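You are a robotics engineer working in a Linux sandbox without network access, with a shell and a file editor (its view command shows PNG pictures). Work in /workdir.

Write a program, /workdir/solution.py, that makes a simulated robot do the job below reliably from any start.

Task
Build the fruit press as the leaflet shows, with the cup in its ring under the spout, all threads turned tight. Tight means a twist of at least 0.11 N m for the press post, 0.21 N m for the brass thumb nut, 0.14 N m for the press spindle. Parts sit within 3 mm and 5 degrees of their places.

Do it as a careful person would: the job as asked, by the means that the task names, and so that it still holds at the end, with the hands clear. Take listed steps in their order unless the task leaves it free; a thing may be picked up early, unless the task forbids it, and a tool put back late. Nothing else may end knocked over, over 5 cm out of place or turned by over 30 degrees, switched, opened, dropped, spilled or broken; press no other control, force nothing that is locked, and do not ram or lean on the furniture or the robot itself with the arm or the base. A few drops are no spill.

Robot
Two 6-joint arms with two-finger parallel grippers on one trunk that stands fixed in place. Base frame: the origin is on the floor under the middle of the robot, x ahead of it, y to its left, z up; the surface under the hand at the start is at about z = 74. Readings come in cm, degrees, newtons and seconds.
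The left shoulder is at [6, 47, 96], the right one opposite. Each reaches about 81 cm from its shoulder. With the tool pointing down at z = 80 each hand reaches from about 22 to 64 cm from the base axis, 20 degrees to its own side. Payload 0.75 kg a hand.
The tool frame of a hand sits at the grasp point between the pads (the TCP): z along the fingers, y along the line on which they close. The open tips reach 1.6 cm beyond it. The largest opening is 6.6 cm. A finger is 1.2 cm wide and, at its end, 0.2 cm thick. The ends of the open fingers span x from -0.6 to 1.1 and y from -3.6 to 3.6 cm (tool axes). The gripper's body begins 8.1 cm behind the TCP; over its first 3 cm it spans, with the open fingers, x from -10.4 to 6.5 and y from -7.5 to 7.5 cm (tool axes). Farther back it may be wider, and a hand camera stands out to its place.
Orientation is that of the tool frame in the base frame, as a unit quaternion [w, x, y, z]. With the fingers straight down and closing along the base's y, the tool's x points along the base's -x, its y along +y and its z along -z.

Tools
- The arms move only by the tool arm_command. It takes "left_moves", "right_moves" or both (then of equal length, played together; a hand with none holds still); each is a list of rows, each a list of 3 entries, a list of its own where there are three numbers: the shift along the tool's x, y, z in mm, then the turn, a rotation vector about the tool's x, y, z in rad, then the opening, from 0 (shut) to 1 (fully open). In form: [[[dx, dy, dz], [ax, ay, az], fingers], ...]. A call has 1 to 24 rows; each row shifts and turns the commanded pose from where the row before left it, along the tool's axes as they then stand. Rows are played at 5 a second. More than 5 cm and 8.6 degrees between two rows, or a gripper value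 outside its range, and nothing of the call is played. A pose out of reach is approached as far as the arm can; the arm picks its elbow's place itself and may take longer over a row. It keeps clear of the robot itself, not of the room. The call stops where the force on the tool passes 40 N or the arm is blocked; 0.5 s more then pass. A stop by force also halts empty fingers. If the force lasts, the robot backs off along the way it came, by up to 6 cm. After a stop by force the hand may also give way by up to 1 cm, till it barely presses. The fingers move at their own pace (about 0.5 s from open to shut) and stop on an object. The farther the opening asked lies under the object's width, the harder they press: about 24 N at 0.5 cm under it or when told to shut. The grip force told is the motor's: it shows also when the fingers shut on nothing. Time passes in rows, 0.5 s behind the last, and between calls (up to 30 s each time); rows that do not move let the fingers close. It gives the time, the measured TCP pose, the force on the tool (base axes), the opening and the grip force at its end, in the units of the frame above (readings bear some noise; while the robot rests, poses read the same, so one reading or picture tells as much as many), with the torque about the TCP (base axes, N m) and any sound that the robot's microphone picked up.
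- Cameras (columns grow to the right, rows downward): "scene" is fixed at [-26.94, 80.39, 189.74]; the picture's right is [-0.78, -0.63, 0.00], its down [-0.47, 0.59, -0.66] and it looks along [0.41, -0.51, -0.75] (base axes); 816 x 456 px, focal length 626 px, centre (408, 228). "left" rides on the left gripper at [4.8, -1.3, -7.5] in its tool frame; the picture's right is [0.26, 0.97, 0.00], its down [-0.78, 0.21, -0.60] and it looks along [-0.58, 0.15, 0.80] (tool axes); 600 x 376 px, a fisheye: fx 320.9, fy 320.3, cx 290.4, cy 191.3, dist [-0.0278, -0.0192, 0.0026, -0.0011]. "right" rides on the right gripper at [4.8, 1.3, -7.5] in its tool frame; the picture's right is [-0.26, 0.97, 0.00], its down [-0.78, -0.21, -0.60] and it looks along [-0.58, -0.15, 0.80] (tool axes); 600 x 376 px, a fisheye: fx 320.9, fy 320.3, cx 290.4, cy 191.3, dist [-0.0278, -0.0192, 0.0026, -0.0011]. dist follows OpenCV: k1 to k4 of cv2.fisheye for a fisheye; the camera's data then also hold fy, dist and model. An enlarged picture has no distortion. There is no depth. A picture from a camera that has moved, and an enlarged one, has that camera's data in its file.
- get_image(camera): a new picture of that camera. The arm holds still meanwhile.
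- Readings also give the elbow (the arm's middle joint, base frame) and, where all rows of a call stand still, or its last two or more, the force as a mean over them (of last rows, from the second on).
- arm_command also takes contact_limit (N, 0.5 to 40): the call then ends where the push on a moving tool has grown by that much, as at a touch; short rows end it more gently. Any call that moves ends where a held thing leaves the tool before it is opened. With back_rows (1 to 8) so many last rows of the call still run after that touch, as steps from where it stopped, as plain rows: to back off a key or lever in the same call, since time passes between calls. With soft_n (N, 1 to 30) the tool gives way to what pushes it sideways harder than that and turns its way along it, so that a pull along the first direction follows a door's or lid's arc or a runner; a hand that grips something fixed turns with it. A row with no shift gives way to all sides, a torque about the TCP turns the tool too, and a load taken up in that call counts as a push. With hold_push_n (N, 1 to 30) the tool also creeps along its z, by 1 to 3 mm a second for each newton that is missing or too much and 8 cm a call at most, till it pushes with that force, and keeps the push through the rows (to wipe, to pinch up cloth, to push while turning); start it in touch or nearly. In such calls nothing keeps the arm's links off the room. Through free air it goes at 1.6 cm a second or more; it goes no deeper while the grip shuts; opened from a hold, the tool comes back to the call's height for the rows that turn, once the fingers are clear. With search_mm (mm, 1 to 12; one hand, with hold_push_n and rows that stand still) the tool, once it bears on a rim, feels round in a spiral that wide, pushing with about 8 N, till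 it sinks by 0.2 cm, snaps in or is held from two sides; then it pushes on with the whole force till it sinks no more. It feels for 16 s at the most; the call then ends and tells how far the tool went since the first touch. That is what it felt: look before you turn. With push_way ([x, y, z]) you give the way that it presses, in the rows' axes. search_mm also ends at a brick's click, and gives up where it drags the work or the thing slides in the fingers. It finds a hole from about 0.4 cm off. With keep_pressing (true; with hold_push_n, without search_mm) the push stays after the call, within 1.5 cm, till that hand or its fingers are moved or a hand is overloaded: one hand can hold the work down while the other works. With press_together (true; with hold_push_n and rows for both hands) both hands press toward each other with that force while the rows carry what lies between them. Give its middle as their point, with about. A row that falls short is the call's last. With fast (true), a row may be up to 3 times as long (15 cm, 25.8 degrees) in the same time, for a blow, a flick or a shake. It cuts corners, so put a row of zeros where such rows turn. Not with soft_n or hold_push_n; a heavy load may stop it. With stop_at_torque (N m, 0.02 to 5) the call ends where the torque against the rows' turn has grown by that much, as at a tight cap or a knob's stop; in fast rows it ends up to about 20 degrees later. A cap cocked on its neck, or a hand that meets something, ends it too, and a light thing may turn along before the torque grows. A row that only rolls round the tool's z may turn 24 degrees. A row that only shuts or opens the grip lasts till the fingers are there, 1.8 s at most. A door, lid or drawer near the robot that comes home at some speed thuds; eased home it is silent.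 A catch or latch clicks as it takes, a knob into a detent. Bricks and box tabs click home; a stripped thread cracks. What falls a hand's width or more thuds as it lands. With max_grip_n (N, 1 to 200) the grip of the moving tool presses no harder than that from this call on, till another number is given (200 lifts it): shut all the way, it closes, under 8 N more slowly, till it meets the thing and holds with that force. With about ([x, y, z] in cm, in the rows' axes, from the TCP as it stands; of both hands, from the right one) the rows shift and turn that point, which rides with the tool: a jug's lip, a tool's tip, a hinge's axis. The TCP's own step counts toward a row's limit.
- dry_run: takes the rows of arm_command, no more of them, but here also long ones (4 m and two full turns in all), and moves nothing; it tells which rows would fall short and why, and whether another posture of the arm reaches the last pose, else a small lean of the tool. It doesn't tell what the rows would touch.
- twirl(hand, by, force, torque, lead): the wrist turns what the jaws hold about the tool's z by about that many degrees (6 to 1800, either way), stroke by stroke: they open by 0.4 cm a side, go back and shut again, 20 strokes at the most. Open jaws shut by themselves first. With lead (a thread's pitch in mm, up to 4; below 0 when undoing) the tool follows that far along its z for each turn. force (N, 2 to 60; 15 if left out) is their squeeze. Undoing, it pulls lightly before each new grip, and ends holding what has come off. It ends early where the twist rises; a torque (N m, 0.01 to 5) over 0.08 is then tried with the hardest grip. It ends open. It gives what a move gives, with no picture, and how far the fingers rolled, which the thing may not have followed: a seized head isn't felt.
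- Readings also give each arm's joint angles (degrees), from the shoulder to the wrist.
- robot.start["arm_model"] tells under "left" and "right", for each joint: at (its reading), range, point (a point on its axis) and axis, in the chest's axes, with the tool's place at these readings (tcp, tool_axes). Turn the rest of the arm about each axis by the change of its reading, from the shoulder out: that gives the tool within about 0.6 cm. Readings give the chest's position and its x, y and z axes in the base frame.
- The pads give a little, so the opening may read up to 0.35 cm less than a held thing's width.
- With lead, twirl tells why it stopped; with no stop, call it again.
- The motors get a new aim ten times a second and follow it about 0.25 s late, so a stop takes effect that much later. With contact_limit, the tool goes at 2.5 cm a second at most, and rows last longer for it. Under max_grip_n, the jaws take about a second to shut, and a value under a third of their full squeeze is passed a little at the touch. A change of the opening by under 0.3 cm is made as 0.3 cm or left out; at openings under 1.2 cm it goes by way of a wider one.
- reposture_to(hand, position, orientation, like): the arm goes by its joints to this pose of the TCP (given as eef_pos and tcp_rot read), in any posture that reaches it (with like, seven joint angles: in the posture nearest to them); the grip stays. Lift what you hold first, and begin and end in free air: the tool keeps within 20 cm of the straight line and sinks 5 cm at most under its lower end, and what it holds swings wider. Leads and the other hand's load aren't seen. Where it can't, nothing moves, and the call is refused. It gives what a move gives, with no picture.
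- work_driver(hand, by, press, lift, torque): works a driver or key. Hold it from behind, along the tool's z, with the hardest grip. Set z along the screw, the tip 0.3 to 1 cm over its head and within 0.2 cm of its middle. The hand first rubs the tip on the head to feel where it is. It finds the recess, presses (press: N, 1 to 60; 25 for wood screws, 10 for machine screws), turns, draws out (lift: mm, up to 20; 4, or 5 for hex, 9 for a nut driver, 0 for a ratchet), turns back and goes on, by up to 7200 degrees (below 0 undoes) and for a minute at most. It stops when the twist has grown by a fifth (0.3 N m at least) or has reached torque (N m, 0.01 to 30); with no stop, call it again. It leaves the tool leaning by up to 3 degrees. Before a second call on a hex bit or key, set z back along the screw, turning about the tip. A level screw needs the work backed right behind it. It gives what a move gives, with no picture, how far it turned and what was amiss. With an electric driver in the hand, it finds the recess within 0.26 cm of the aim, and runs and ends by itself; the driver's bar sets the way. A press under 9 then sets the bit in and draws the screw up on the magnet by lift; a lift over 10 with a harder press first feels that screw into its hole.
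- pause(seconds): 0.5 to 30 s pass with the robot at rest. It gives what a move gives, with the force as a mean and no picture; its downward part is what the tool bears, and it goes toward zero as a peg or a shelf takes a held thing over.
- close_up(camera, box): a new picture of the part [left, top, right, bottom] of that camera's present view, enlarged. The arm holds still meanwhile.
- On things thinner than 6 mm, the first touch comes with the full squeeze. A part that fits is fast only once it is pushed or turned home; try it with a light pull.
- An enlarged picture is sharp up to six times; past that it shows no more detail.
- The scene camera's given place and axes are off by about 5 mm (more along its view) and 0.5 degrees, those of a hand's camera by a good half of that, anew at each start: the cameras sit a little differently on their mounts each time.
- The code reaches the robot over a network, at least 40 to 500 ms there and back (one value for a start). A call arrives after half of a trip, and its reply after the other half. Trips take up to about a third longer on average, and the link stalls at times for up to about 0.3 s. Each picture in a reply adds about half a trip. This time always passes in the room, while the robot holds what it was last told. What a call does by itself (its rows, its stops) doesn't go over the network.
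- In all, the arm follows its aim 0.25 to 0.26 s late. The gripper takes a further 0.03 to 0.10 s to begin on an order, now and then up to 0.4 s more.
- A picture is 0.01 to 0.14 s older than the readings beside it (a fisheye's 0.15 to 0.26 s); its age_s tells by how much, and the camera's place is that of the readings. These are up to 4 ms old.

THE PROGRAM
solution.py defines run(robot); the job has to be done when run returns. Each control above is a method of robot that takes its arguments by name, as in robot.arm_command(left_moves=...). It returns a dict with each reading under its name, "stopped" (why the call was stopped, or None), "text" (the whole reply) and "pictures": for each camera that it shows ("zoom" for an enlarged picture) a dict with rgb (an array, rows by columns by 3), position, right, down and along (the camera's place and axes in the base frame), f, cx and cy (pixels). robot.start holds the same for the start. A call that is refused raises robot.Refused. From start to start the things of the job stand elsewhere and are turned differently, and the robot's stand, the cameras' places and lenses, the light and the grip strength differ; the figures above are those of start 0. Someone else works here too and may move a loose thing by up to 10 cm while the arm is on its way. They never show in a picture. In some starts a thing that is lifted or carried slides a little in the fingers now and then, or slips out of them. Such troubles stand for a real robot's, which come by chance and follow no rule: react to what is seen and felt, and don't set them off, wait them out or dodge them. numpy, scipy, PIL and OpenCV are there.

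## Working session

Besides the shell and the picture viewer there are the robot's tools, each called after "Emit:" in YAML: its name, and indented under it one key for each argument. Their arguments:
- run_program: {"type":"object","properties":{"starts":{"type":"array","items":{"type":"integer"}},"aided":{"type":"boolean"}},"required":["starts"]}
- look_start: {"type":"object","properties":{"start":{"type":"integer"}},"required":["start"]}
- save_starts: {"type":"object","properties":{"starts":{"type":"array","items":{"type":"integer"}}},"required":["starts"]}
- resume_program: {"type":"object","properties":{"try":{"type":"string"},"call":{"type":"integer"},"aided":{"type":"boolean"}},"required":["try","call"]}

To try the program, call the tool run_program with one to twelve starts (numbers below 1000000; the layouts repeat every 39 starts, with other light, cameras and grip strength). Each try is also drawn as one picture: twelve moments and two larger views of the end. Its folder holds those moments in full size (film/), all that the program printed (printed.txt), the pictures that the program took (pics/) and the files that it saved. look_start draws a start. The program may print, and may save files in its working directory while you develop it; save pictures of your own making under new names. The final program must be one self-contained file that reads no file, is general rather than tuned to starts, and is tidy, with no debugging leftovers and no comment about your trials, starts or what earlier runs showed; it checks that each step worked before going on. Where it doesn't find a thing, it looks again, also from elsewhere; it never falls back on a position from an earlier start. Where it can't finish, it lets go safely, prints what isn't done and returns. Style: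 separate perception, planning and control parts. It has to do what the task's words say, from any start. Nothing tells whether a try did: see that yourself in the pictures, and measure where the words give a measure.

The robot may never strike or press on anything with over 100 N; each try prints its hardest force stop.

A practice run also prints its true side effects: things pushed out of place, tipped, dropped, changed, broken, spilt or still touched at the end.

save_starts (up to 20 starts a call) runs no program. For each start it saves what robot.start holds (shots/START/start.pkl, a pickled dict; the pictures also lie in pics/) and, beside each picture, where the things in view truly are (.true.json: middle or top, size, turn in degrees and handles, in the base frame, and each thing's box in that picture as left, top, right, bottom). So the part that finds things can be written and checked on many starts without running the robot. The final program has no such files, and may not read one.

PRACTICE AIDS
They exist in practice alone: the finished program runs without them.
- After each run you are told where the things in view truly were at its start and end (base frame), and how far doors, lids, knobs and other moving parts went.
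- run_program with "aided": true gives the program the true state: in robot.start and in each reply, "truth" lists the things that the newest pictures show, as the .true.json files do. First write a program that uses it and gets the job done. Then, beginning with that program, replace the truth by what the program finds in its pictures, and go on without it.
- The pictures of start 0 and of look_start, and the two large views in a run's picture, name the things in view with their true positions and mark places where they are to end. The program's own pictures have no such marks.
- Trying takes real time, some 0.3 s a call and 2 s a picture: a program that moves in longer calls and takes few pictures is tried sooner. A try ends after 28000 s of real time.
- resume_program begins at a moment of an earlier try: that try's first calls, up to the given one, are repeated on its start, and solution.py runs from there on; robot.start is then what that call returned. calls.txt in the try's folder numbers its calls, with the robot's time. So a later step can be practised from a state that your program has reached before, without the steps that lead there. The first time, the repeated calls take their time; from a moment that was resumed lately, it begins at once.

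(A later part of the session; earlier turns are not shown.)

```bash
cd /workdir; cat src/a_geometry* src/b_robot* src/c_parts*
```

```text
"""Builds the fruit press of the leaflet with two soft, roughly calibrated arms.

Lengths are in cm and joint angles in degrees. A pose is a 4 x 4 matrix; a twist is a shift and a rotation vector.
"""
import functools
import itertools
import math
from collections import namedtuple

import cv2
import numpy as np

# ======================================================================================================================
# Geometry
# ======================================================================================================================

inv = np.linalg.inv
norm = np.linalg.norm
UP = np.array([0.0, 0.0, 1.0])


def pose(place=(0, 0, 0), axes=None):
    """A pose, or a stack of poses, from places and rotation matrices."""
    place, axes = np.asarray(place, float), np.eye(3) if axes is None else axes
    result = np.zeros(np.broadcast_shapes(place.shape[:-1], axes.shape[:-2]) + (4, 4))
    result[..., :3, :3], result[..., :3, 3], result[..., 3, 3] = axes, place, 1
    return result


def shift(x=0.0, y=0.0, z=0.0):
    return pose(np.stack(np.broadcast_arrays(x, y, z), -1))


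def turn(axis, degrees):
    """A turn, or a stack of turns, about the x, y or z axis."""
    angle = np.radians(degrees)
    i, j = {"x": (1, 2), "y": (2, 0), "z": (0, 1)}[axis]
    result = np.zeros(np.shape(angle) + (4, 4)) + np.eye(4)
    result[..., i, i] = result[..., j, j] = np.cos(angle)
    result[..., j, i] = np.sin(angle)
    result[..., i, j] = -result[..., j, i]
    return result


def standing(x, y, z, yaw=0.0):
    return shift(x, y, z) @ turn("z", yaw)


def from_twist(twist):
    return pose(twist[:3], cv2.Rodrigues(np.array(twist[3:], float))[0])


def to_twist(frame):
    axes = frame[..., :3, :3]
    sine = (axes[..., [2, 0, 1], [1, 2, 0]] - axes[..., [1, 2, 0], [2, 0, 1]]) / 2
    length = norm(sine, axis=-1, keepdims=True)
    angle = np.arctan2(length, (np.trace(axes, axis1=-2, axis2=-1)[..., None] - 1) / 2)
    return np.concatenate([frame[..., :3, 3], sine * angle / np.maximum(length, 1e-12)], -1)


def adjoint(frame):
    """The matrix that carries a small twist out of a frame into its parent."""
    axes = frame[:3, :3]
    return np.block([[axes, np.cross(frame[:3, 3], axes.T).T], [np.zeros((3, 3)), axes]])


def spread(shifts, degrees):
    """The covariance of a twist, from its standard deviations along and about the axes."""
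    return np.diag(np.r_[np.ones(3) * shifts, np.radians(np.ones(3) * degrees)] ** 2)


def spread_about(frame, pivot, shifts, degrees):
    """The covariance of a frame's twist when it may shift along the axes of a pivot and turn about them."""
    carry = adjoint(inv(frame) @ pivot)
    return carry @ spread(shifts, degrees) @ carry.T


def moved(frame, points):
    return np.asarray(points, float) @ np.swapaxes(frame[..., :3, :3], -1, -2) + (
        frame[..., None, :3, 3] if np.ndim(points) > 1 else frame[..., :3, 3])


def quaternion_of(frame):
    vector = cv2.Rodrigues(frame[:3, :3].copy())[0].ravel()
    return [math.cos(norm(vector) / 2), *(vector / norm(vector) * math.sin(norm(vector) / 2)).tolist()]


def grid(*ranges):
    """All combinations of some values, one flat array for each."""
    return [values.ravel() for values in np.meshgrid(*ranges, indexing="ij")]


def squared_up(axes):
    left, _, right = np.linalg.svd(axes)
    return left @ right


def yaw_of(frame):
    return math.degrees(math.atan2(frame[1, 0], frame[0, 0]))


def lean_of(frame):
    return math.degrees(math.acos(min(1.0, frame[2, 2])))


def wrapped(degrees, period=360):
    return (degrees + period / 2) % period - period / 2


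def gap_between(first, second):
    """How far two poses are apart, in cm and in degrees."""
    twist = to_twist(inv(first) @ second)
    return norm(twist[..., :3], axis=-1), np.degrees(norm(twist[..., 3:], axis=-1))


def between(first, second, shares):
    twist = to_twist(inv(first) @ second)
    return np.array([first @ from_twist(twist * share) for share in shares])


class Solids:
    """A set of blocks and tubes. An item is (pose of the middle, half sizes, bore); a block's bore is below zero."""

    def __init__(self, items):
        self.inward = inv(np.array([item[0] for item in items]).reshape(-1, 4, 4))
        self.half = np.array([item[1] for item in items], float).reshape(-1, 1, 3)
        self.bore = np.array([item[2] for item in items], float).reshape(-1, 1)

    def _distances(self, points, chosen):
        local, half, bore = moved(self.inward[chosen], points), self.half[chosen], self.bore[chosen]
        over = np.abs(local) - half
        radius = np.hypot(local[..., 0], local[..., 1])
        wall = np.maximum(radius - half[..., 0], np.where(bore > 0, bore - radius, -np.inf))
        x, y, z = np.where(bore < 0, over[..., 0], wall), np.where(bore < 0, over[..., 1], wall.clip(None, 0)), over[..., 2]
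        outside = np.sqrt(x.clip(0) ** 2 + y.clip(0) ** 2 + z.clip(0) ** 2)
        return outside + np.maximum(np.maximum(x, z), np.where(bore < 0, y, x)).clip(None, 0)

    def clearance(self, centres, radii, enough):
        """For each set of balls, their least distance to the solids, up to the distance that is enough."""
        result = np.full(len(centres), float(enough))
        middles = centres.mean(1)
        extent = (norm(centres - middles[:, None], axis=2) + radii).max(1)
        near = self._distances(middles, slice(None)) < extent + enough
        for k in np.flatnonzero(near.any(1)):
            sets = np.flatnonzero(near[k])
            distances = self._distances(centres[sets].reshape(-1, 3), [k]).reshape(len(sets), -1)
            result[sets] = np.minimum(result[sets], (distances - radii).min(1))
        return result

    def hide(self, eye, points, skin=0.03):
        """Which points cannot be seen from the eye."""
        start = moved(self.inward, [eye])
        ray = moved(self.inward, points) - start + 1e-9
        half = self.half - skin
        ends = (-half - start) / ray, (half - start) / ray
        enter, leave = np.minimum(*ends).max(2).clip(0), np.maximum(*ends).min(2).clip(None, 1)
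        square = (ray[..., :2] ** 2).sum(2)
        nearest = -(ray[..., :2] * start[..., :2]).sum(2) / square
        miss = ((start[..., :2] + nearest[..., None] * ray[..., :2]) ** 2).sum(2)
        outer = np.where(self.bore < 0, np.inf, np.sqrt((half[..., 0] ** 2 - miss).clip(0) / square))
        inner = np.where(self.bore > 0, np.sqrt(((self.bore + skin) ** 2 - miss).clip(0) / square), 0)
        enter, leave = np.maximum(enter, nearest - outer), np.minimum(leave, nearest + outer)
        return ((enter < np.minimum(leave, nearest - inner)) | (np.maximum(enter, nearest + inner) < leave)).any(0)


def block(x, y, z, frame=np.eye(4)):
    """A solid block over three ranges."""
    ranges = np.sort(np.array([x, y, z], float))
    return frame @ pose(ranges.mean(1)), np.ptp(ranges, axis=1) / 2, -1.0


def tube(radius, z, bore=0.0, frame=np.eye(4)):
    return frame @ shift(z=np.mean(z)), np.array([radius, radius, np.ptp(z) / 2]), bore


def corners_of(item):
    middle, half, bore = item
    around = np.sqrt(2 if bore < 0 else 1.17) * np.exp(1j * np.pi / 4 * np.arange(1, 9, 2 if bore < 0 else 1))
    return moved(middle, [half * [at.real, at.imag, z] for at in around for z in (-1, 1)])


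def placed(frame, items):
    return [(frame @ middle, half, bore) for middle, half, bore in items]


# ======================================================================================================================
# The robot's build
# ======================================================================================================================

SIDES = {"left": 1, "right": -1}
UPPER_ARM, ELBOW_BEND, FOREARM, HAND_LENGTH = 30.594, 11.31, 30.0, 19.97
JOINT_RANGE = np.array([[-170, -98, 24, -169, 6, -169], [170, 70, 172, 169, 123, 169]], float)
FULL_OPENING, FINGER_TIP, PAD_MIDDLE = 6.6, 1.6, 0.3


class Chain:
    """The build of one arm. Its joints, its camera and its stand may be off their drawing by a little."""

    def __init__(self, hand, mount):
        self.hand, self.side, self.stated_mount = hand, SIDES[hand], mount
        self.adjust(np.zeros(18))

    def adjust(self, errors):
        self.offsets, self.mount = errors[:6], self.stated_mount @ from_twist(errors[6:12])
        self.stand = shift(6.0, 47.0 * self.side, 96.0) @ from_twist(errors[12:])
        return self

    def frames(self, joints):
        """The poses of elbow, wrist and tool for joint readings, which may be stacked."""
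        side, q = self.side, np.moveaxis(joints + self.offsets, -1, 0)
        elbow = self.stand @ turn("z", -side * q[0]) @ turn("y", q[1] + ELBOW_BEND) @ shift(z=UPPER_ARM)
        wrist = elbow @ turn("y", q[2] - ELBOW_BEND) @ shift(z=FOREARM)
        return elbow, wrist, wrist @ turn("z", -side * q[3]) @ turn("y", q[4]) @ standing(0, 0, HAND_LENGTH, -side * q[5])

    def tool(self, joints):
        return self.frames(joints)[2]

    def camera(self, joints):
        return self.tool(joints) @ self.mount

    def joints_for(self, tool):
        """Joint readings for tool poses, elbow up and wrist bent down; NaN where the arm is too short."""
        side, tool = self.side, inv(self.stand) @ tool
        x, y, z = np.moveaxis(tool[..., :3, 3] - HAND_LENGTH * tool[..., :3, 2], -1, 0)
        cosine = (x * x + y * y + z * z - UPPER_ARM ** 2 - FOREARM ** 2) / (2 * UPPER_ARM * FOREARM)
        bend = np.arccos(np.where(np.abs(cosine) <= 1, cosine, np.nan))
        rise = np.arctan2(np.hypot(x, y), z) - np.arctan2(FOREARM * np.sin(bend), UPPER_ARM + FOREARM * np.cos(bend))
        swing = np.arctan2(y, x)
        rest = turn("y", -np.degrees(rise + bend)) @ turn("z", -np.degrees(swing)) @ tool
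        joints = [-side * swing, rise, bend, -side * np.arctan2(rest[..., 1, 2], rest[..., 0, 2]),
                  np.arccos(rest[..., 2, 2].clip(-1, 1)), -side * np.arctan2(rest[..., 2, 1], -rest[..., 2, 0])]
        return np.degrees(np.stack(joints, -1)) + [0, -ELBOW_BEND, ELBOW_BEND, 0, 0, 0] - self.offsets

    def jacobian(self, joints):
        """The tool's twist, in its own axes, for a degree of each joint."""
        return to_twist(inv(self.tool(joints)) @ self.tool(joints + 0.01 * np.eye(6))).T / 0.01

    def bearing_to(self, place):
        return math.degrees(math.atan2(*(place[:2] - self.stand[:2, 3])[::-1]))

    def solids(self, joints, opening):
        elbow, wrist, tool = self.frames(joints)
        return [tube(5.0, (-UPPER_ARM, 3), frame=elbow), tube(3.6, (-FOREARM, 3), frame=wrist),
                *placed(tool, hand_solids(opening))]


DRAWN = {hand: Chain(hand, np.eye(4)) for hand in SIDES}


def joint_room(joints):
    """How many degrees the joint that is nearest to an end of its range has left."""
    return np.nan_to_num(np.minimum(joints - JOINT_RANGE[0], JOINT_RANGE[1] - joints), nan=-99).min(-1)


def pointing(place, bearing=0.0, tilt=0.0, roll=0.0):
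    """A tool pose: fingers down, swung out by tilt toward the bearing, then rolled about themselves."""
    return pose(place) @ turn("z", bearing) @ turn("y", 180 - np.asarray(tilt)) @ turn("z", roll)


def pinching(place, bearing, tilt, depth):
    """A tool pose like pointing, with the place between the pads at some depth from their tips."""
    return pointing(place, bearing, tilt) @ shift(-PAD_MIDDLE, 0, np.subtract(depth, FINGER_TIP))


def finger_section(z):
    """A finger's range across (x) and outward from half the opening (y) at a place along it."""
    along = [-7.5, -5.6, -4.4, FINGER_TIP]
    return [np.interp(z, along, ends) for ends in
            ([-1.9, -2.5, -2.6, -0.25], [1.9, 2.6, 2.6, 0.85], [0.6, 0.6, 0.5, 0.0], [2.5, 2.5, 2.45, 0.2])]


def finger_corners(opening, sign, stations):
    sections = [(z, finger_section(z)) for z in stations]
    return np.array([(x, sign * (opening / 2 + y), z) for z, ends in sections for x in ends[:2] for y in ends[2:]])


def finger_balls(opening):
    """Balls (x, y, z, radius) that fill both fingers."""
    balls = []
    for z in (1.5, 1.1, 0.5, -0.2, -1.1, -2.2, -3.4, -4.7, -6.3):
        left, right, inner, outer = finger_section(z)
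        radius = (outer - inner) / 2 + 0.02
        balls += [(x, sign * (opening + inner + outer) / 2, z, radius)
                  for x in np.linspace(left + 0.8 * radius, right - 0.8 * radius, 3) for sign in (1, -1)]
    return np.array(balls)


def body_balls(hand):
    """Balls that fill the gripper's rail, its camera, the bracket opposite and the wrist."""
    rail = [(x, y, -8.8, 1.55) for x in (-0.8, 0.8) for y in np.linspace(-6.4, 6.4, 8)]
    camera = [(5.4, -1.3 * SIDES[hand], -8.4, 1.3), (3.2, -1.3 * SIDES[hand], -8.8, 0.8)]
    bracket = [(-8.4, -0.9, -11.6, 2.3), (-8.4, 0.9, -11.6, 2.3), (-5.0, 0, -12.3, 1.6), (-2.8, 0, -9.8, 1.5)]
    return np.array(rail + camera + bracket + [(-0.8, 0, -11.8, 3.0), (0, 0, -15, 3.7), (0, 0, -19.5, 3.6)])


def hand_solids(opening, wider=0.0):
    """Solids round a hand, in its tool's frame, whose fingers may open wider."""
    solids = [tube(3.8, (-HAND_LENGTH - 2, -9)), block((-10.4, -2), (-2.3, 2.3), (-13.7, -9.3)),
              block((-2.0, 2.0), (-7.6, 7.6), (-10, -7.3)), block((2, 6.5), (-2.4, 2.4), (-9.5, -7.2))]
    for near, far in itertools.pairwise((FINGER_TIP, 0.8, -0.2, -1.5, -3, -7.3)):
        left, right, _, outer = finger_section(max(far, -4.4))
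        solids += [block((left, right), (sign * opening / 2, sign * ((opening + wider) / 2 + outer)), (far, near))
                   for sign in (1, -1)]
    return solids


# ======================================================================================================================
# The parts, each in a frame at the middle of its underside
# ======================================================================================================================

TABLE, WALL_TOP = 74.0, 115.5
PLATFORM = block((-30, 17.4), (-63, 63), (0, 83.6))


def rectangle(x, y):
    return np.array([(x[0], y[0]), (x[1], y[0]), (x[1], y[1]), (x[0], y[1])], float)


def polygon(apothem, count):
    angles = np.arange(count) * 2 * np.pi / count
    return np.c_[np.cos(angles), np.sin(angles)] * apothem / np.cos(np.pi / count)


def both(half):
    return -half, half


def balls_in(solids):
    """Balls that roughly fill some solids."""
    balls = []
    for middle, half, bore in solids:
        if bore > 0 or (bore == 0 and half[0] > 1.5 * half[2]):
            radius = max(0.45, min(half[2], (half[0] - bore) / 2))
            rim = half[0] - min(radius, (half[0] - bore) / 2)
            spots = [(*at, z) for at in polygon(rim, 14) * np.cos(np.pi / 14) for z in {*both(max(0, half[2] - radius))}]
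        else:
            radius = half.min()
            spots = itertools.product(*(np.linspace(*both(h - radius), math.ceil(min(12, h / radius - 0.1))) for h in half))
        balls += [(*moved(middle, spot), radius) for spot in spots]
    return np.array(balls).reshape(-1, 4)
< truncated lines 341-426 >
...es[:, 7] = 0
        return shape

    def corners(self):
        return np.vstack([corners_of(solid) for solid in self.solids])

    def keys(self):
        """Points and directions of the key edges; where none are named, of the level ones that show from above."""
        if self.edges[:, 7].any():
            return self.edges[self.edges[:, 7] > 0]
        points, ways, _ = self.outline(300 * UP)
        return np.c_[points, ways][(np.abs(ways[:, 2]) < 0.4) & ~Solids(self.solids).hide(300 * UP, points)]

    @property
    def middle(self):
        return (self.corners.min(0) + self.corners.max(0)) / 2

    def outline(self, eye):
        """Points, directions and signs of all edges, with those that the round sides show to this eye."""
        rows = [self.edges[:, :7]]
        for frame, radius, heights, sign in self.rounds:
            x, y, _ = moved(inv(frame), eye)
            for side in (1, -1) if math.hypot(x, y) > radius else ():
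                angle = math.atan2(y, x) + side * math.acos(radius / math.hypot(x, y))
                points = np.c_[np.tile([radius * math.cos(angle), radius * math.sin(angle)], (len(heights), 1)), heights]
                rows.append(np.c_[moved(frame, points), np.tile([*(side * frame[:3, 2]), sign], (len(heights), 1))])
        rows = np.vstack(rows)
        return rows[:, :3], rows[:, 3:6], rows[:, 6]


BOARD_TOP, TRAY_FLOOR, LUG_TOP, SLOT_TOP, STUD_TOP = 1.2, 5.68, 6.98, 7.49, 8.1
SLOT_RADIUS, STUD_SPAN, RING_PLACE = 5.9, 10.8, -12.2
SLOT_BEARINGS = (54, 18, -18, -54, -90), (-126, -162, 162, 126, 90)
STAVE_HALF, STAVE_LENGTH = (0.5, 1.45), 9.8
POST_SHOULDER, POST_LENGTH, YOKE_HEIGHT, BUSH_TOP, BAR_HEIGHT = 11.2, 13.8, 1.55, 2.0, 8.07


def base_shape():
    shape = Shape(0.7)
    shape.circle(8.79, 6.99, key=True, span=165)
    shape.circle(8.38, 6.99, -1, span=165)
    shape.circle(8.78, 4.98, span=165)
    shape.loop(polygon(6.84, 10), SLOT_TOP, 1, key=True)
    shape.loop(polygon(5.05, 10), SLOT_TOP, -1, key=True)
    shape.loop(polygon(5.05, 10), TRAY_FLOOR, 1)
    for bearing in sum(SLOT_BEARINGS, ()):
        shape.loop(rectangle((5.364, 6.433), both(1.495)), SLOT_TOP, -1, frame=turn("z", bearing))
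        shape.solids.append(block((5.05, 6.84), both(1.9), (TRAY_FLOOR, SLOT_TOP), turn("z", bearing)))
    shape.loop(rectangle((-15.87, 9.89), both(13.4)), BOARD_TOP - 0.03, key=True)
    shape.circle(2.99, BOARD_TOP, -1, key=True, frame=shift(RING_PLACE))
    shape.circle(3.3, BOARD_TOP, 1, frame=shift(RING_PLACE))
    for side in (1, -1):
        for x in both(1.43):
            shape.line((x, side * 8.8, 6.85), (x, side * 12.32, 6.85), key=True)
            shape.line((x, side * 8.8, 5.17), (x, side * 12.32, 5.17))
        shape.line((-1.43, side * 12.32, 6.85), (1.43, side * 12.32, 6.85), key=True)
        shape.solids.append(block(both(1.43), (side * 8.4, side * 12.32), (5.17, 6.85)))
        shape.side(0.36, (LUG_TOP, STUD_TOP), frame=shift(y=side * STUD_SPAN))
        shape.circle(0.3, STUD_TOP, frame=shift(y=side * STUD_SPAN))
        for y in (1.33, 0.97):
            shape.line((-8.8, side * y, 6.65), (-11.2, side * y, 6.65))
        for x in (-14.45, 8.46):
            shape.circle(0.41, BOARD_TOP + 0.1, frame=shift(x, side * 11.97))
        shape.paint("red", [(0, side * 9.5), (-10, side * 0.6)], LUG_TOP)
        shape.paint("wood", [(-14, side * 9), (-9, side * 11), (-14, side * 5), (7, side * 11)], BOARD_TOP)
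    shape.solids += [tube(8.79, (5.0, 6.99), 8.38), tube(8.79, (5.0, TRAY_FLOOR)), tube(6.5, (BOARD_TOP, 5.0)),
                     block((-11.2, -8.6), both(1.33), (5.0, 6.65)), block((-15.87, 9.89), both(13.4), (0, BOARD_TOP - 0.03))]
    shape.paint("red", [*polygon(3, 8), *polygon(1.2, 4)], TRAY_FLOOR + 0.8)
    return shape


def stave_shape():
    shape, (x, y) = Shape(0.6, 180, weight=0.25), STAVE_HALF
    shape.solids.append(block(both(x), both(y), (0.1, STAVE_LENGTH - 0.1)))
    for z in (0.15, STAVE_LENGTH - 0.15):
        shape.loop(rectangle(both(x), both(y)), z)
    shape.loop(rectangle(both(x - 0.15), both(y - 0.15)), STAVE_LENGTH, key=True)
    for corner in rectangle(both(x), both(y)):
        shape.line((*corner, 0.15), (*corner, STAVE_LENGTH - 0.15))
    shape.lying = shape.joined([])
    shape.rests = [shift(-4.9, 0, half) @ turn("y", 90) @ turn("z", roll) for half, roll in ((x, 0), (y, 90))]
    shape.lying.spots += [("wood", np.array([0, aside, z])) for aside in both(0.6) for z in (1, 4.9, 8.8)]
    shape.paint("wood", [(0, 0)], STAVE_LENGTH)
    for aside in (-0.5, 0, 0.5):
        shape.grip(2 * x, (0, aside, STAVE_LENGTH - 1.1), [90], TOP_TILTS, 0.8, abs(aside) / 2)
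    shape.grip(2 * y, (0, 0, STAVE_LENGTH - 1.0), [0], TOP_TILTS, 0.7, 0.5)
    shape.grip(2 * y, (0, 0, STAVE_LENGTH - 0.45), [0], TOP_TILTS, 0.3, 1.0)
    shape.grip(2 * y, (0, 0, STAVE_LENGTH - 3.0), [0], ALL_TILTS, 0.3, 1.5)
    shape.grip(2 * x, (0, 0, STAVE_LENGTH - 3.0), [90], ALL_TILTS, 0.8, 1.0)
    upside_down = shift(z=STAVE_LENGTH) @ turn("x", 180)
    shape.symmetries = np.concatenate([shape.symmetries, upside_down @ shape.symmetries])
    return shape


def stave_rack_shape():
    shape = Shape(0.7, 180)
    shape.box(both(10.76), both(5.3), (0, 2.58), key=True)
    shape.paint("wood", [(x, y) for x in (-10, -6.3, -2.1, 2.1, 6.3, 10) for y in (-4.5, 0, 4.5)], 2.58)
    return shape


def ram_shape():
    shape = Shape(0.5, 0, weight=0.6)
    shape.rod(4.88, (0, 1.3), key=True)
    shape.side(1.39, (1.3, 10.6))
    shape.circle(1.39, 1.3)
    shape.side(1.5, (10.6, 11.2))
    shape.circle(1.5, 10.6)
    shape.circle(1.42, 11.2, key=True)
    shape.lying, shape.rests = shape.joined([]), [shift(-4, 0, 5.04) @ turn("y", 108.85)]
    shape.lying.spots += [("wood", z * UP) for z in (1, 3, 5, 7, 9)]
    shape.paint("wood", polygon(3.6, 8), 1.3)
    shape.paint("plain", polygon(0.4, 3), 11.2)
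    shape.grip(2.9, (0, 0, 10.3), [0], TOP_TILTS, 0.8)
    shape.grip(2.8, (0, 0, 6.5), [0], ALL_TILTS, 0.7, 0.5)
    return shape


def cup_shape():
    shape = Shape(0.4, 0, weight=0.4)
    shape.side(2.68, (0, 3.1), 2.5)
    shape.circle(2.68, 0.05)
    shape.rod(2.78, (3.11, 3.4), 2.5, key=True)
    shape.solids.append(tube(2.68, (0, 0.2)))
    shape.paint("plain", polygon(1.5, 6), 3.4)
    shape.grip(5.45, (0, 0, 2.5), [0], TOP_TILTS, 0.6)
    shape.grip(5.45, (0, 0, 2.75), [0], np.arange(40, 61, 3), 0.45, 0.7)
    shape.leans = leaning(2.6, 2.6)
    return shape


def hoop_shape():
    shape = Shape(0.6, 180, weight=0.6)
    shape.side(7.09, (0, 1.6), 6.75)
    shape.solids.append(tube(7.09, (1.3, 1.6), 5.56))
    shape.circle(7.09, 0)
    shape.circle(7.09, 1.6, key=True)
    shape.circle(5.56, 1.6, key=True)
    for side in (1, -1):
        shape.box(both(1.15), sorted((side * 7.0, side * 8.8)), (0.35, 1.55), key=True)
        shape.paint("dark", [(x, side * y) for x in both(0.5) for y in (7.6, 8.3)], 1.6)
    shape.paint("dark", polygon(6.1, 12), 1.6)
    shape.paint("light", [*polygon(3, 4), *polygon(9, 6)], 1.6)
    for bearing in range(-72, 73, 36):
        shape.grip(1.53, moved(turn("z", bearing), (6.32, 0, 1.4)), [bearing + 90], TOP_TILTS, 0.45)
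    shape.grip(2.3, (0, 8.1, 1.0), [90], TOP_TILTS, 0.5, 3.5)
    return shape


def yoke_shape():
    """Its edges fit as well when it has slid along them, so its brass bush has to show too."""
    shape = Shape(0.6, 180, weight=1.2, least_colour=0.5)
    shape.box(both(12.4), both(1.5), (0, YOKE_HEIGHT), key=True)
    shape.rod(1.4, (YOKE_HEIGHT, BUSH_TOP), 0.75, key=True)
    for side in (1, -1):
        shape.circle(0.44, YOKE_HEIGHT, -1, frame=shift(side * STUD_SPAN))
        shape.paint("red", [(side * x, y) for x in (3, 6, 9, 11.8) for y in both(0.8)], YOKE_HEIGHT)
    shape.paint("wood", polygon(1.0, 8), BUSH_TOP)
    for x in (-4.5, -2.5, 0, 2.5, 4.5):
        shape.grip(3.0, (x, 0, 0.9), [0], TOP_TILTS, 0.5, abs(x) / 2.5)
    shape.leans = leaning(0.9, 1.05)
    return shape


def post_rack_shape():
    shape = Shape(0.6, 180)
    shape.box(both(12.9), both(2.8), (0, 2.8), key=True)
    shape.paint("wood", [(x, y) for x in (-12.1, -8.3, -2.5, 2.5, 8.3, 12.1) for y in both(1.9)], 2.8)
    return shape


def post_shape():
    shape = Shape(0.5, 0, weight=0.9)
    shape.rod(0.9, (0, POST_SHOULDER))
    shape.side(0.38, (POST_SHOULDER, POST_LENGTH - 0.1))
    shape.circle(0.3, POST_LENGTH)
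    shape.lying, shape.rests = shape.joined([]), [shift(-6.5, 0, 0.9) @ turn("y", 90)]
    shape.lying.spots += [("metal", z * UP) for z in (1, 4, 7, 10)]
    shape.paint("plain", polygon(0.5, 3), POST_SHOULDER)
    shape.grip(1.8, (0, 0, 10.3), [0], ALL_TILTS, 0.6)
    shape.grip(1.8, (0, 0, 6.0), [0], ALL_TILTS, 0.6, 0.3)
    return shape


def nut_shape():
    shape = Shape(0.35, 0, weight=0.3)
    shape.rod(0.92, (0, 0.4))
    shape.side(1.5, (0.45, 1.45), 0.44)
    shape.circle(1.41, 1.5, key=True)
    shape.circle(0.44, 1.5, key=True)
    shape.paint("wood", polygon(0.8, 3), 1.5)
    shape.grip(3.0, (0, 0, 1.05), [0], TOP_TILTS, 0.5)
    return shape


def spindle_shape(shine=0):
    """With shine, the metal is taken to be brighter than the shade that surrounds it on the bench."""
    shape = Shape(0.4, 180, weight=0.8, least_support=0.37)
    shape.side(0.68, (0.15, 6.9), sign=shine)
    shape.circle(0.48, 0)
    shape.side(1.29, (6.95, 9.05), sign=-shine)
    for z in (6.9, 9.1):
        shape.circle(1.17, z)
    for side in (1, -1):
        shape.side(0.49, (1.3, 4.13), frame=shift(z=BAR_HEIGHT) @ turn("y", side * 90), sign=shine)
        shape.circle(0.42, 4.17, frame=shift(z=BAR_HEIGHT) @ turn("y", side * 90))
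    for z in (7.5, 8.5):
        shape.paint("dark", [(x, 0) for x in both(0.6)], z)
    if shine:
        shape.paint("metal", [(x, 0) for x in (*both(2.4), *both(3.4))], BAR_HEIGHT)
        shape.spots += [("metal", z * UP) for z in (1, 2.5, 4, 5.5)]
        return shape
    shape.grip(2.6, (0, 0, BAR_HEIGHT + 0.15), np.arange(-30, 31, 15), TOP_TILTS, 1.1)
    for z, cost in ((5.4, 0.7), (4.0, 1.2)):
        shape.grip(1.4, (0, 0, z), np.arange(0, 180, 15), ALL_TILTS, 0.45, cost)
    shape.lying, shape.rests = spindle_shape(shine=1), [shift(-5, 0, 0.65) @ turn("y", 85) @ turn("z", 90)]
    shape.stance = shape.rests[0]
    return shape


def leaflet_shape():
    shape, lean = Shape(1.5), turn("y", 30)
    shape.solids += [block((0, 0.3), both(21), (0, 29.7), lean), block((6, 17), both(21), (0, 10))]
    for z in (0, 29.7):
        shape.line((0, -21, z), (0, 21, z), key=True, frame=lean)
    for y in both(21):
        shape.line((0, y, 0), (0, y, 29.7), frame=lean)
    for z in (0.8, 28.9):
        shape.spots += [("paper", moved(lean, (0, y, z))) for y in (-20.3, -15, -10, -5, 0, 20.3)]
    shape.spots += [("paper", moved(lean, (0, y, 15))) for y in both(20.4)]
    return shape


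def room_solids(press):
    """The bench, the robot's own platform and the low walls that stand to the left of the press and behind it."""
    x, y = press[:2, 3]
    return [block((x - 21.6, 200), both(200), (0, TABLE - 0.15)), PLATFORM,
            block((-100, 200), (y + 65.5, y + 78), (0, WALL_TOP)), block((x + 53, x + 66), both(200), (0, WALL_TOP))]


BASE, STAVE, STAVE_RACK, RAM, CUP = base_shape(), stave_shape(), stave_rack_shape(), ram_shape(), cup_shape()
HOOP, YOKE, POST_RACK, POST, NUT = hoop_shape(), yoke_shape(), post_rack_shape(), post_shape(), nut_shape()
SPINDLE, LEAFLET = spindle_shape(), leaflet_shape()
SPINDLE_SEAT = shift(z=0.5)
STAVE_SEATS = [shift(4.2 * i, 2.8 * j, 0.8) for j in (1, -1) for i in range(-2, 3)]
POST_SEATS = [shift(10.5 * side, 0, 2.8) for side in (1, -1)]
NUT_SEATS = [shift(5.6 * side, 0, 2.8) for side in (1, -1)]

# How a round part is held for turning, and a thread: turns from its first to its end, cm a turn, N m when tight.
Hold = namedtuple("Hold", "width height depth")
Thread = namedtuple("Thread", "hold turns pitch twist")
POST_THREAD, NUT_THREAD = Thread(Hold(1.8, 10.3, 0.8), 4, 0.125, 0.11), Thread(Hold(3.0, 1.05, 0.5), 6.5, 0.125, 0.21)
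SPINDLE_THREAD = Thread(None, 4, 0.6, 0.14)
STAVE_TOP, YOKE_LEVEL = TRAY_FLOOR + STAVE_LENGTH, LUG_TOP + POST_SHOULDER
POST_TOP = LUG_TOP + POST_LENGTH


class Target(namedtuple("Target", "name seats costs mouth hover play thread lead_in", defaults=[UP, 0.1, None, 0])):
    """Where a part is to go in the press: the poses at which it may be let go and their costs, the height at which it
    first meets the press, the shift from there to where it hovers, by how much it may miss the mouth, its thread and
    how far that has to be turned before the part stays on it."""

    @property
    def home(self):
        return self.seats[0] @ shift(z=-self.thread.turns * self.thread.pitch if self.thread else 0)

    def way_out(self, frame):
        """The shift that takes a part from a pose by its seat to where it hovers."""
        return self.hover + UP * max(0, self.mouth - frame[2, 3])

    def within(self, press):
        return self._replace(seats=[press @ seat for seat in self.seats], mouth=self.mouth + press[2, 3])

    def holds(self, shape, frame):
        """Whether a part with this pose sits in its place, or on the thread that leads there."""
        offs = inv(self.seats[0]) @ frame @ shape.symmetries
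        off = offs[gap_between(np.eye(4), offs)[1].argmin()]
        askew = gap_between(np.eye(4), off)[1] if shape.period and not self.thread else lean_of(off)
        return norm(off[:2, 3]) < 0.3 and askew < 5 and (self.home - self.seats[0])[2, 3] - 0.3 < off[2, 3] < 0.25


def stave_target(bearing):
    seat = turn("z", bearing) @ shift(SLOT_RADIUS, 0, TRAY_FLOOR)
    return Target(f"stave at {bearing} degrees", [seat, shift(z=1.15) @ seat], [0, 0.5], SLOT_TOP, play=0.12)


def post_target(hand):
    return Target(f"{hand} post", [shift(0, SIDES[hand] * STUD_SPAN, LUG_TOP + 0.5)], [0], STUD_TOP, thread=POST_THREAD)


def nut_target(hand):
    seat = shift(0, SIDES[hand] * STUD_SPAN, YOKE_LEVEL + YOKE_HEIGHT + 0.8)
    return Target(f"{hand} nut", [seat], [0], POST_TOP, thread=NUT_THREAD)


HOOP_TARGET = Target("hoop", shift(z=STAVE_TOP - np.array([1.35, 0.4])), [0, 0], STAVE_TOP, play=0.15)
RAM_TARGET = Target("ram", [shift(z=TRAY_FLOOR)], [0], SLOT_TOP, 9.8 * UP, 0.13)
YOKE_TARGET = Target("yoke", [standing(0, 0, YOKE_LEVEL, 90)], [0], POST_TOP)
SPINDLE_TARGET = Target("spindle", standing(0, 0, YOKE_LEVEL + 1.08, np.arange(0, 180, 15)), [0] * 12,
                        YOKE_LEVEL + BUSH_TOP, play=0.13, thread=SPINDLE_THREAD, lead_in=45)
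CUP_TARGET = Target("cup", [shift(RING_PLACE, 0, BOARD_TOP)], [0], BOARD_TOP, np.array([-3.0, 0, 1.0]), 0.13)

# The leaflet's steps, in its order.
STEPS = [*((STAVE, stave_target(bearing)) for bearing in sum(SLOT_BEARINGS, ())), (HOOP, HOOP_TARGET), (RAM, RAM_TARGET),
         *((POST, post_target(hand)) for hand in SIDES), (YOKE, YOKE_TARGET), *((NUT, nut_target(hand)) for hand in SIDES),
         (SPINDLE, SPINDLE_TARGET), (CUP, CUP_TARGET)]
```

```bash
cd /workdir; sed -n 33,125p src/c_parts.py
```

```text
        balls += [(*moved(middle, spot), radius) for spot in spots]
    return np.array(balls).reshape(-1, 4)


def leaning(height, raised):
    """The ways in which fingers that come a little from one side tip a part as they shut on it at some height."""
    return [shift(z=raised) @ turn("x", lean) @ shift(z=-height) for lean in (*both(7), *both(11))]


Grip = namedtuple("Grip", "tool width cost")
ALL_TILTS, TOP_TILTS = np.arange(-130, 131, 10), np.r_[-60:0:10, 0:66:5]


class Shape:
    """What a part is like: points on its edges, round sides, spots of colour, the solids that fill it and its grips.

    An edge's sign tells that it is brighter on its left (1) or right (-1); a key edge is level and easy to see."""

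    def __init__(self, spacing, period=360, weight=0.0, least_support=0.45, least_colour=0.0):
        self.spacing, self.period, self.weight = spacing, period, weight
        self.least_support, self.least_colour = least_support, least_colour
        self.edges, self.rounds, self.spots, self.solids, self.grips = np.zeros((0, 8)), [], [], [], []
        self.symmetries, self.leans = turn("z", np.arange(0, 360, period or 10)), []
        self.lying, self.rests, self.stance = self, [], np.eye(4)

    def _add(self, points, ways, sign, key, frame):
        rows = np.c_[moved(frame, points), ways @ frame[:3, :3].T, np.tile([sign, key], (len(points), 1))]
        self.edges = np.vstack([self.edges, rows])

    def line(self, start, end, sign=0, key=False, frame=np.eye(4)):
        way = np.subtract(end, start)
        count = max(3, round(norm(way) / self.spacing))
        shares = (np.arange(count)[:, None] + 1) / (count + 1)
        self._add(start + way * shares, np.tile(way / norm(way), (count, 1)), sign, key, frame)

    def loop(self, corners, z, sign=0, key=False, frame=np.eye(4)):
        for start, end in zip(corners, np.roll(corners, -1, 0)):
            self.line((*start, z), (*end, z), sign, key, frame)

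    def circle(self, radius, z, sign=0, key=False, frame=np.eye(4), span=180):
        count = max(10, round(radius * np.radians(2 * span) / self.spacing))
        angles = np.radians(span) * ((2 * np.arange(count) + 1) / count - 1)
        cos, sin = np.cos(angles), np.sin(angles)
        self._add(np.c_[radius * cos, radius * sin, 0 * cos + z], np.c_[-sin, cos, 0 * cos], sign, key, frame)

    def box(self, x, y, z, key=False, frame=np.eye(4)):
        self.solids.append(block(x, y, z, frame))
        self.loop(rectangle(x, y), z[0], frame=frame)
        self.loop(rectangle(x, y), z[1], key=key, frame=frame)
        for corner in rectangle(x, y):
            self.line((*corner, z[0]), (*corner, z[1]), frame=frame)

    def side(self, radius, z, bore=0.0, frame=np.eye(4), sign=0):
        self.solids.append(tube(radius, z, bore, frame))
        self.rounds.append((frame, radius, np.linspace(*z, max(2, round(np.ptp(z) / self.spacing)) + 2)[1:-1], sign))

    def rod(self, radius, z, bore=0.0, key=False, frame=np.eye(4)):
        self.side(radius, z, bore, frame)
        self.circle(radius, z[0], frame=frame)
        self.circle(radius, z[1], key=key, frame=frame)
        if bore:
            self.circle(bore, z[1], key=key, frame=frame)

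    def paint(self, colour, corners, z):
        self.spots += [(colour, np.array([*corner, z])) for corner in corners]

    def grip(self, width, place, bearings, tilts, depth, cost=0.0):
        """Grips across a width at a place, as far as the hand keeps clear of the rest of the part."""
        tools = pinching(place, *grid(bearings, tilts), depth)
        balls = np.vstack([finger_balls(width + 0.6), body_balls("left"), body_balls("right")])
        rooms = [Solids(self.solids).clearance(moved(tools @ shift(z=-back), balls[:, :3]), balls[:, 3], 1) for back in (0, 1, 3)]
        self.grips += [Grip(tool, width, cost) for tool in tools[np.min(rooms, 0) > 0.18]]

    def joined(self, others):
        """This shape together with others, each given with its pose."""
        whole = Shape(self.spacing, self.period)
        for shape, frame in [(self, np.eye(4)), *others]:
            rows = np.c_[moved(frame, shape.edges[:, :3]), shape.edges[:, 3:6] @ frame[:3, :3].T, shape.edges[:, 6:]]
            whole.edges = np.vstack([whole.edges, rows])
            whole.rounds += [(frame @ inner, *rest) for inner, *rest in shape.rounds]
            whole.spots += [(colour, moved(frame, point)) for colour, point in shape.spots]
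            whole.solids += placed(frame, shape.solids)
        return whole

    def laid(self, rest):
        """How this shape looks when it lies in one of its rests."""
        shape = Shape(self.spacing).joined([(self.lying, rest)])
        shape.edges[:, 7] = 0
        return shape

    def corners(self):
        return np.vstack([corners_of(solid) for solid in self.solids])
```

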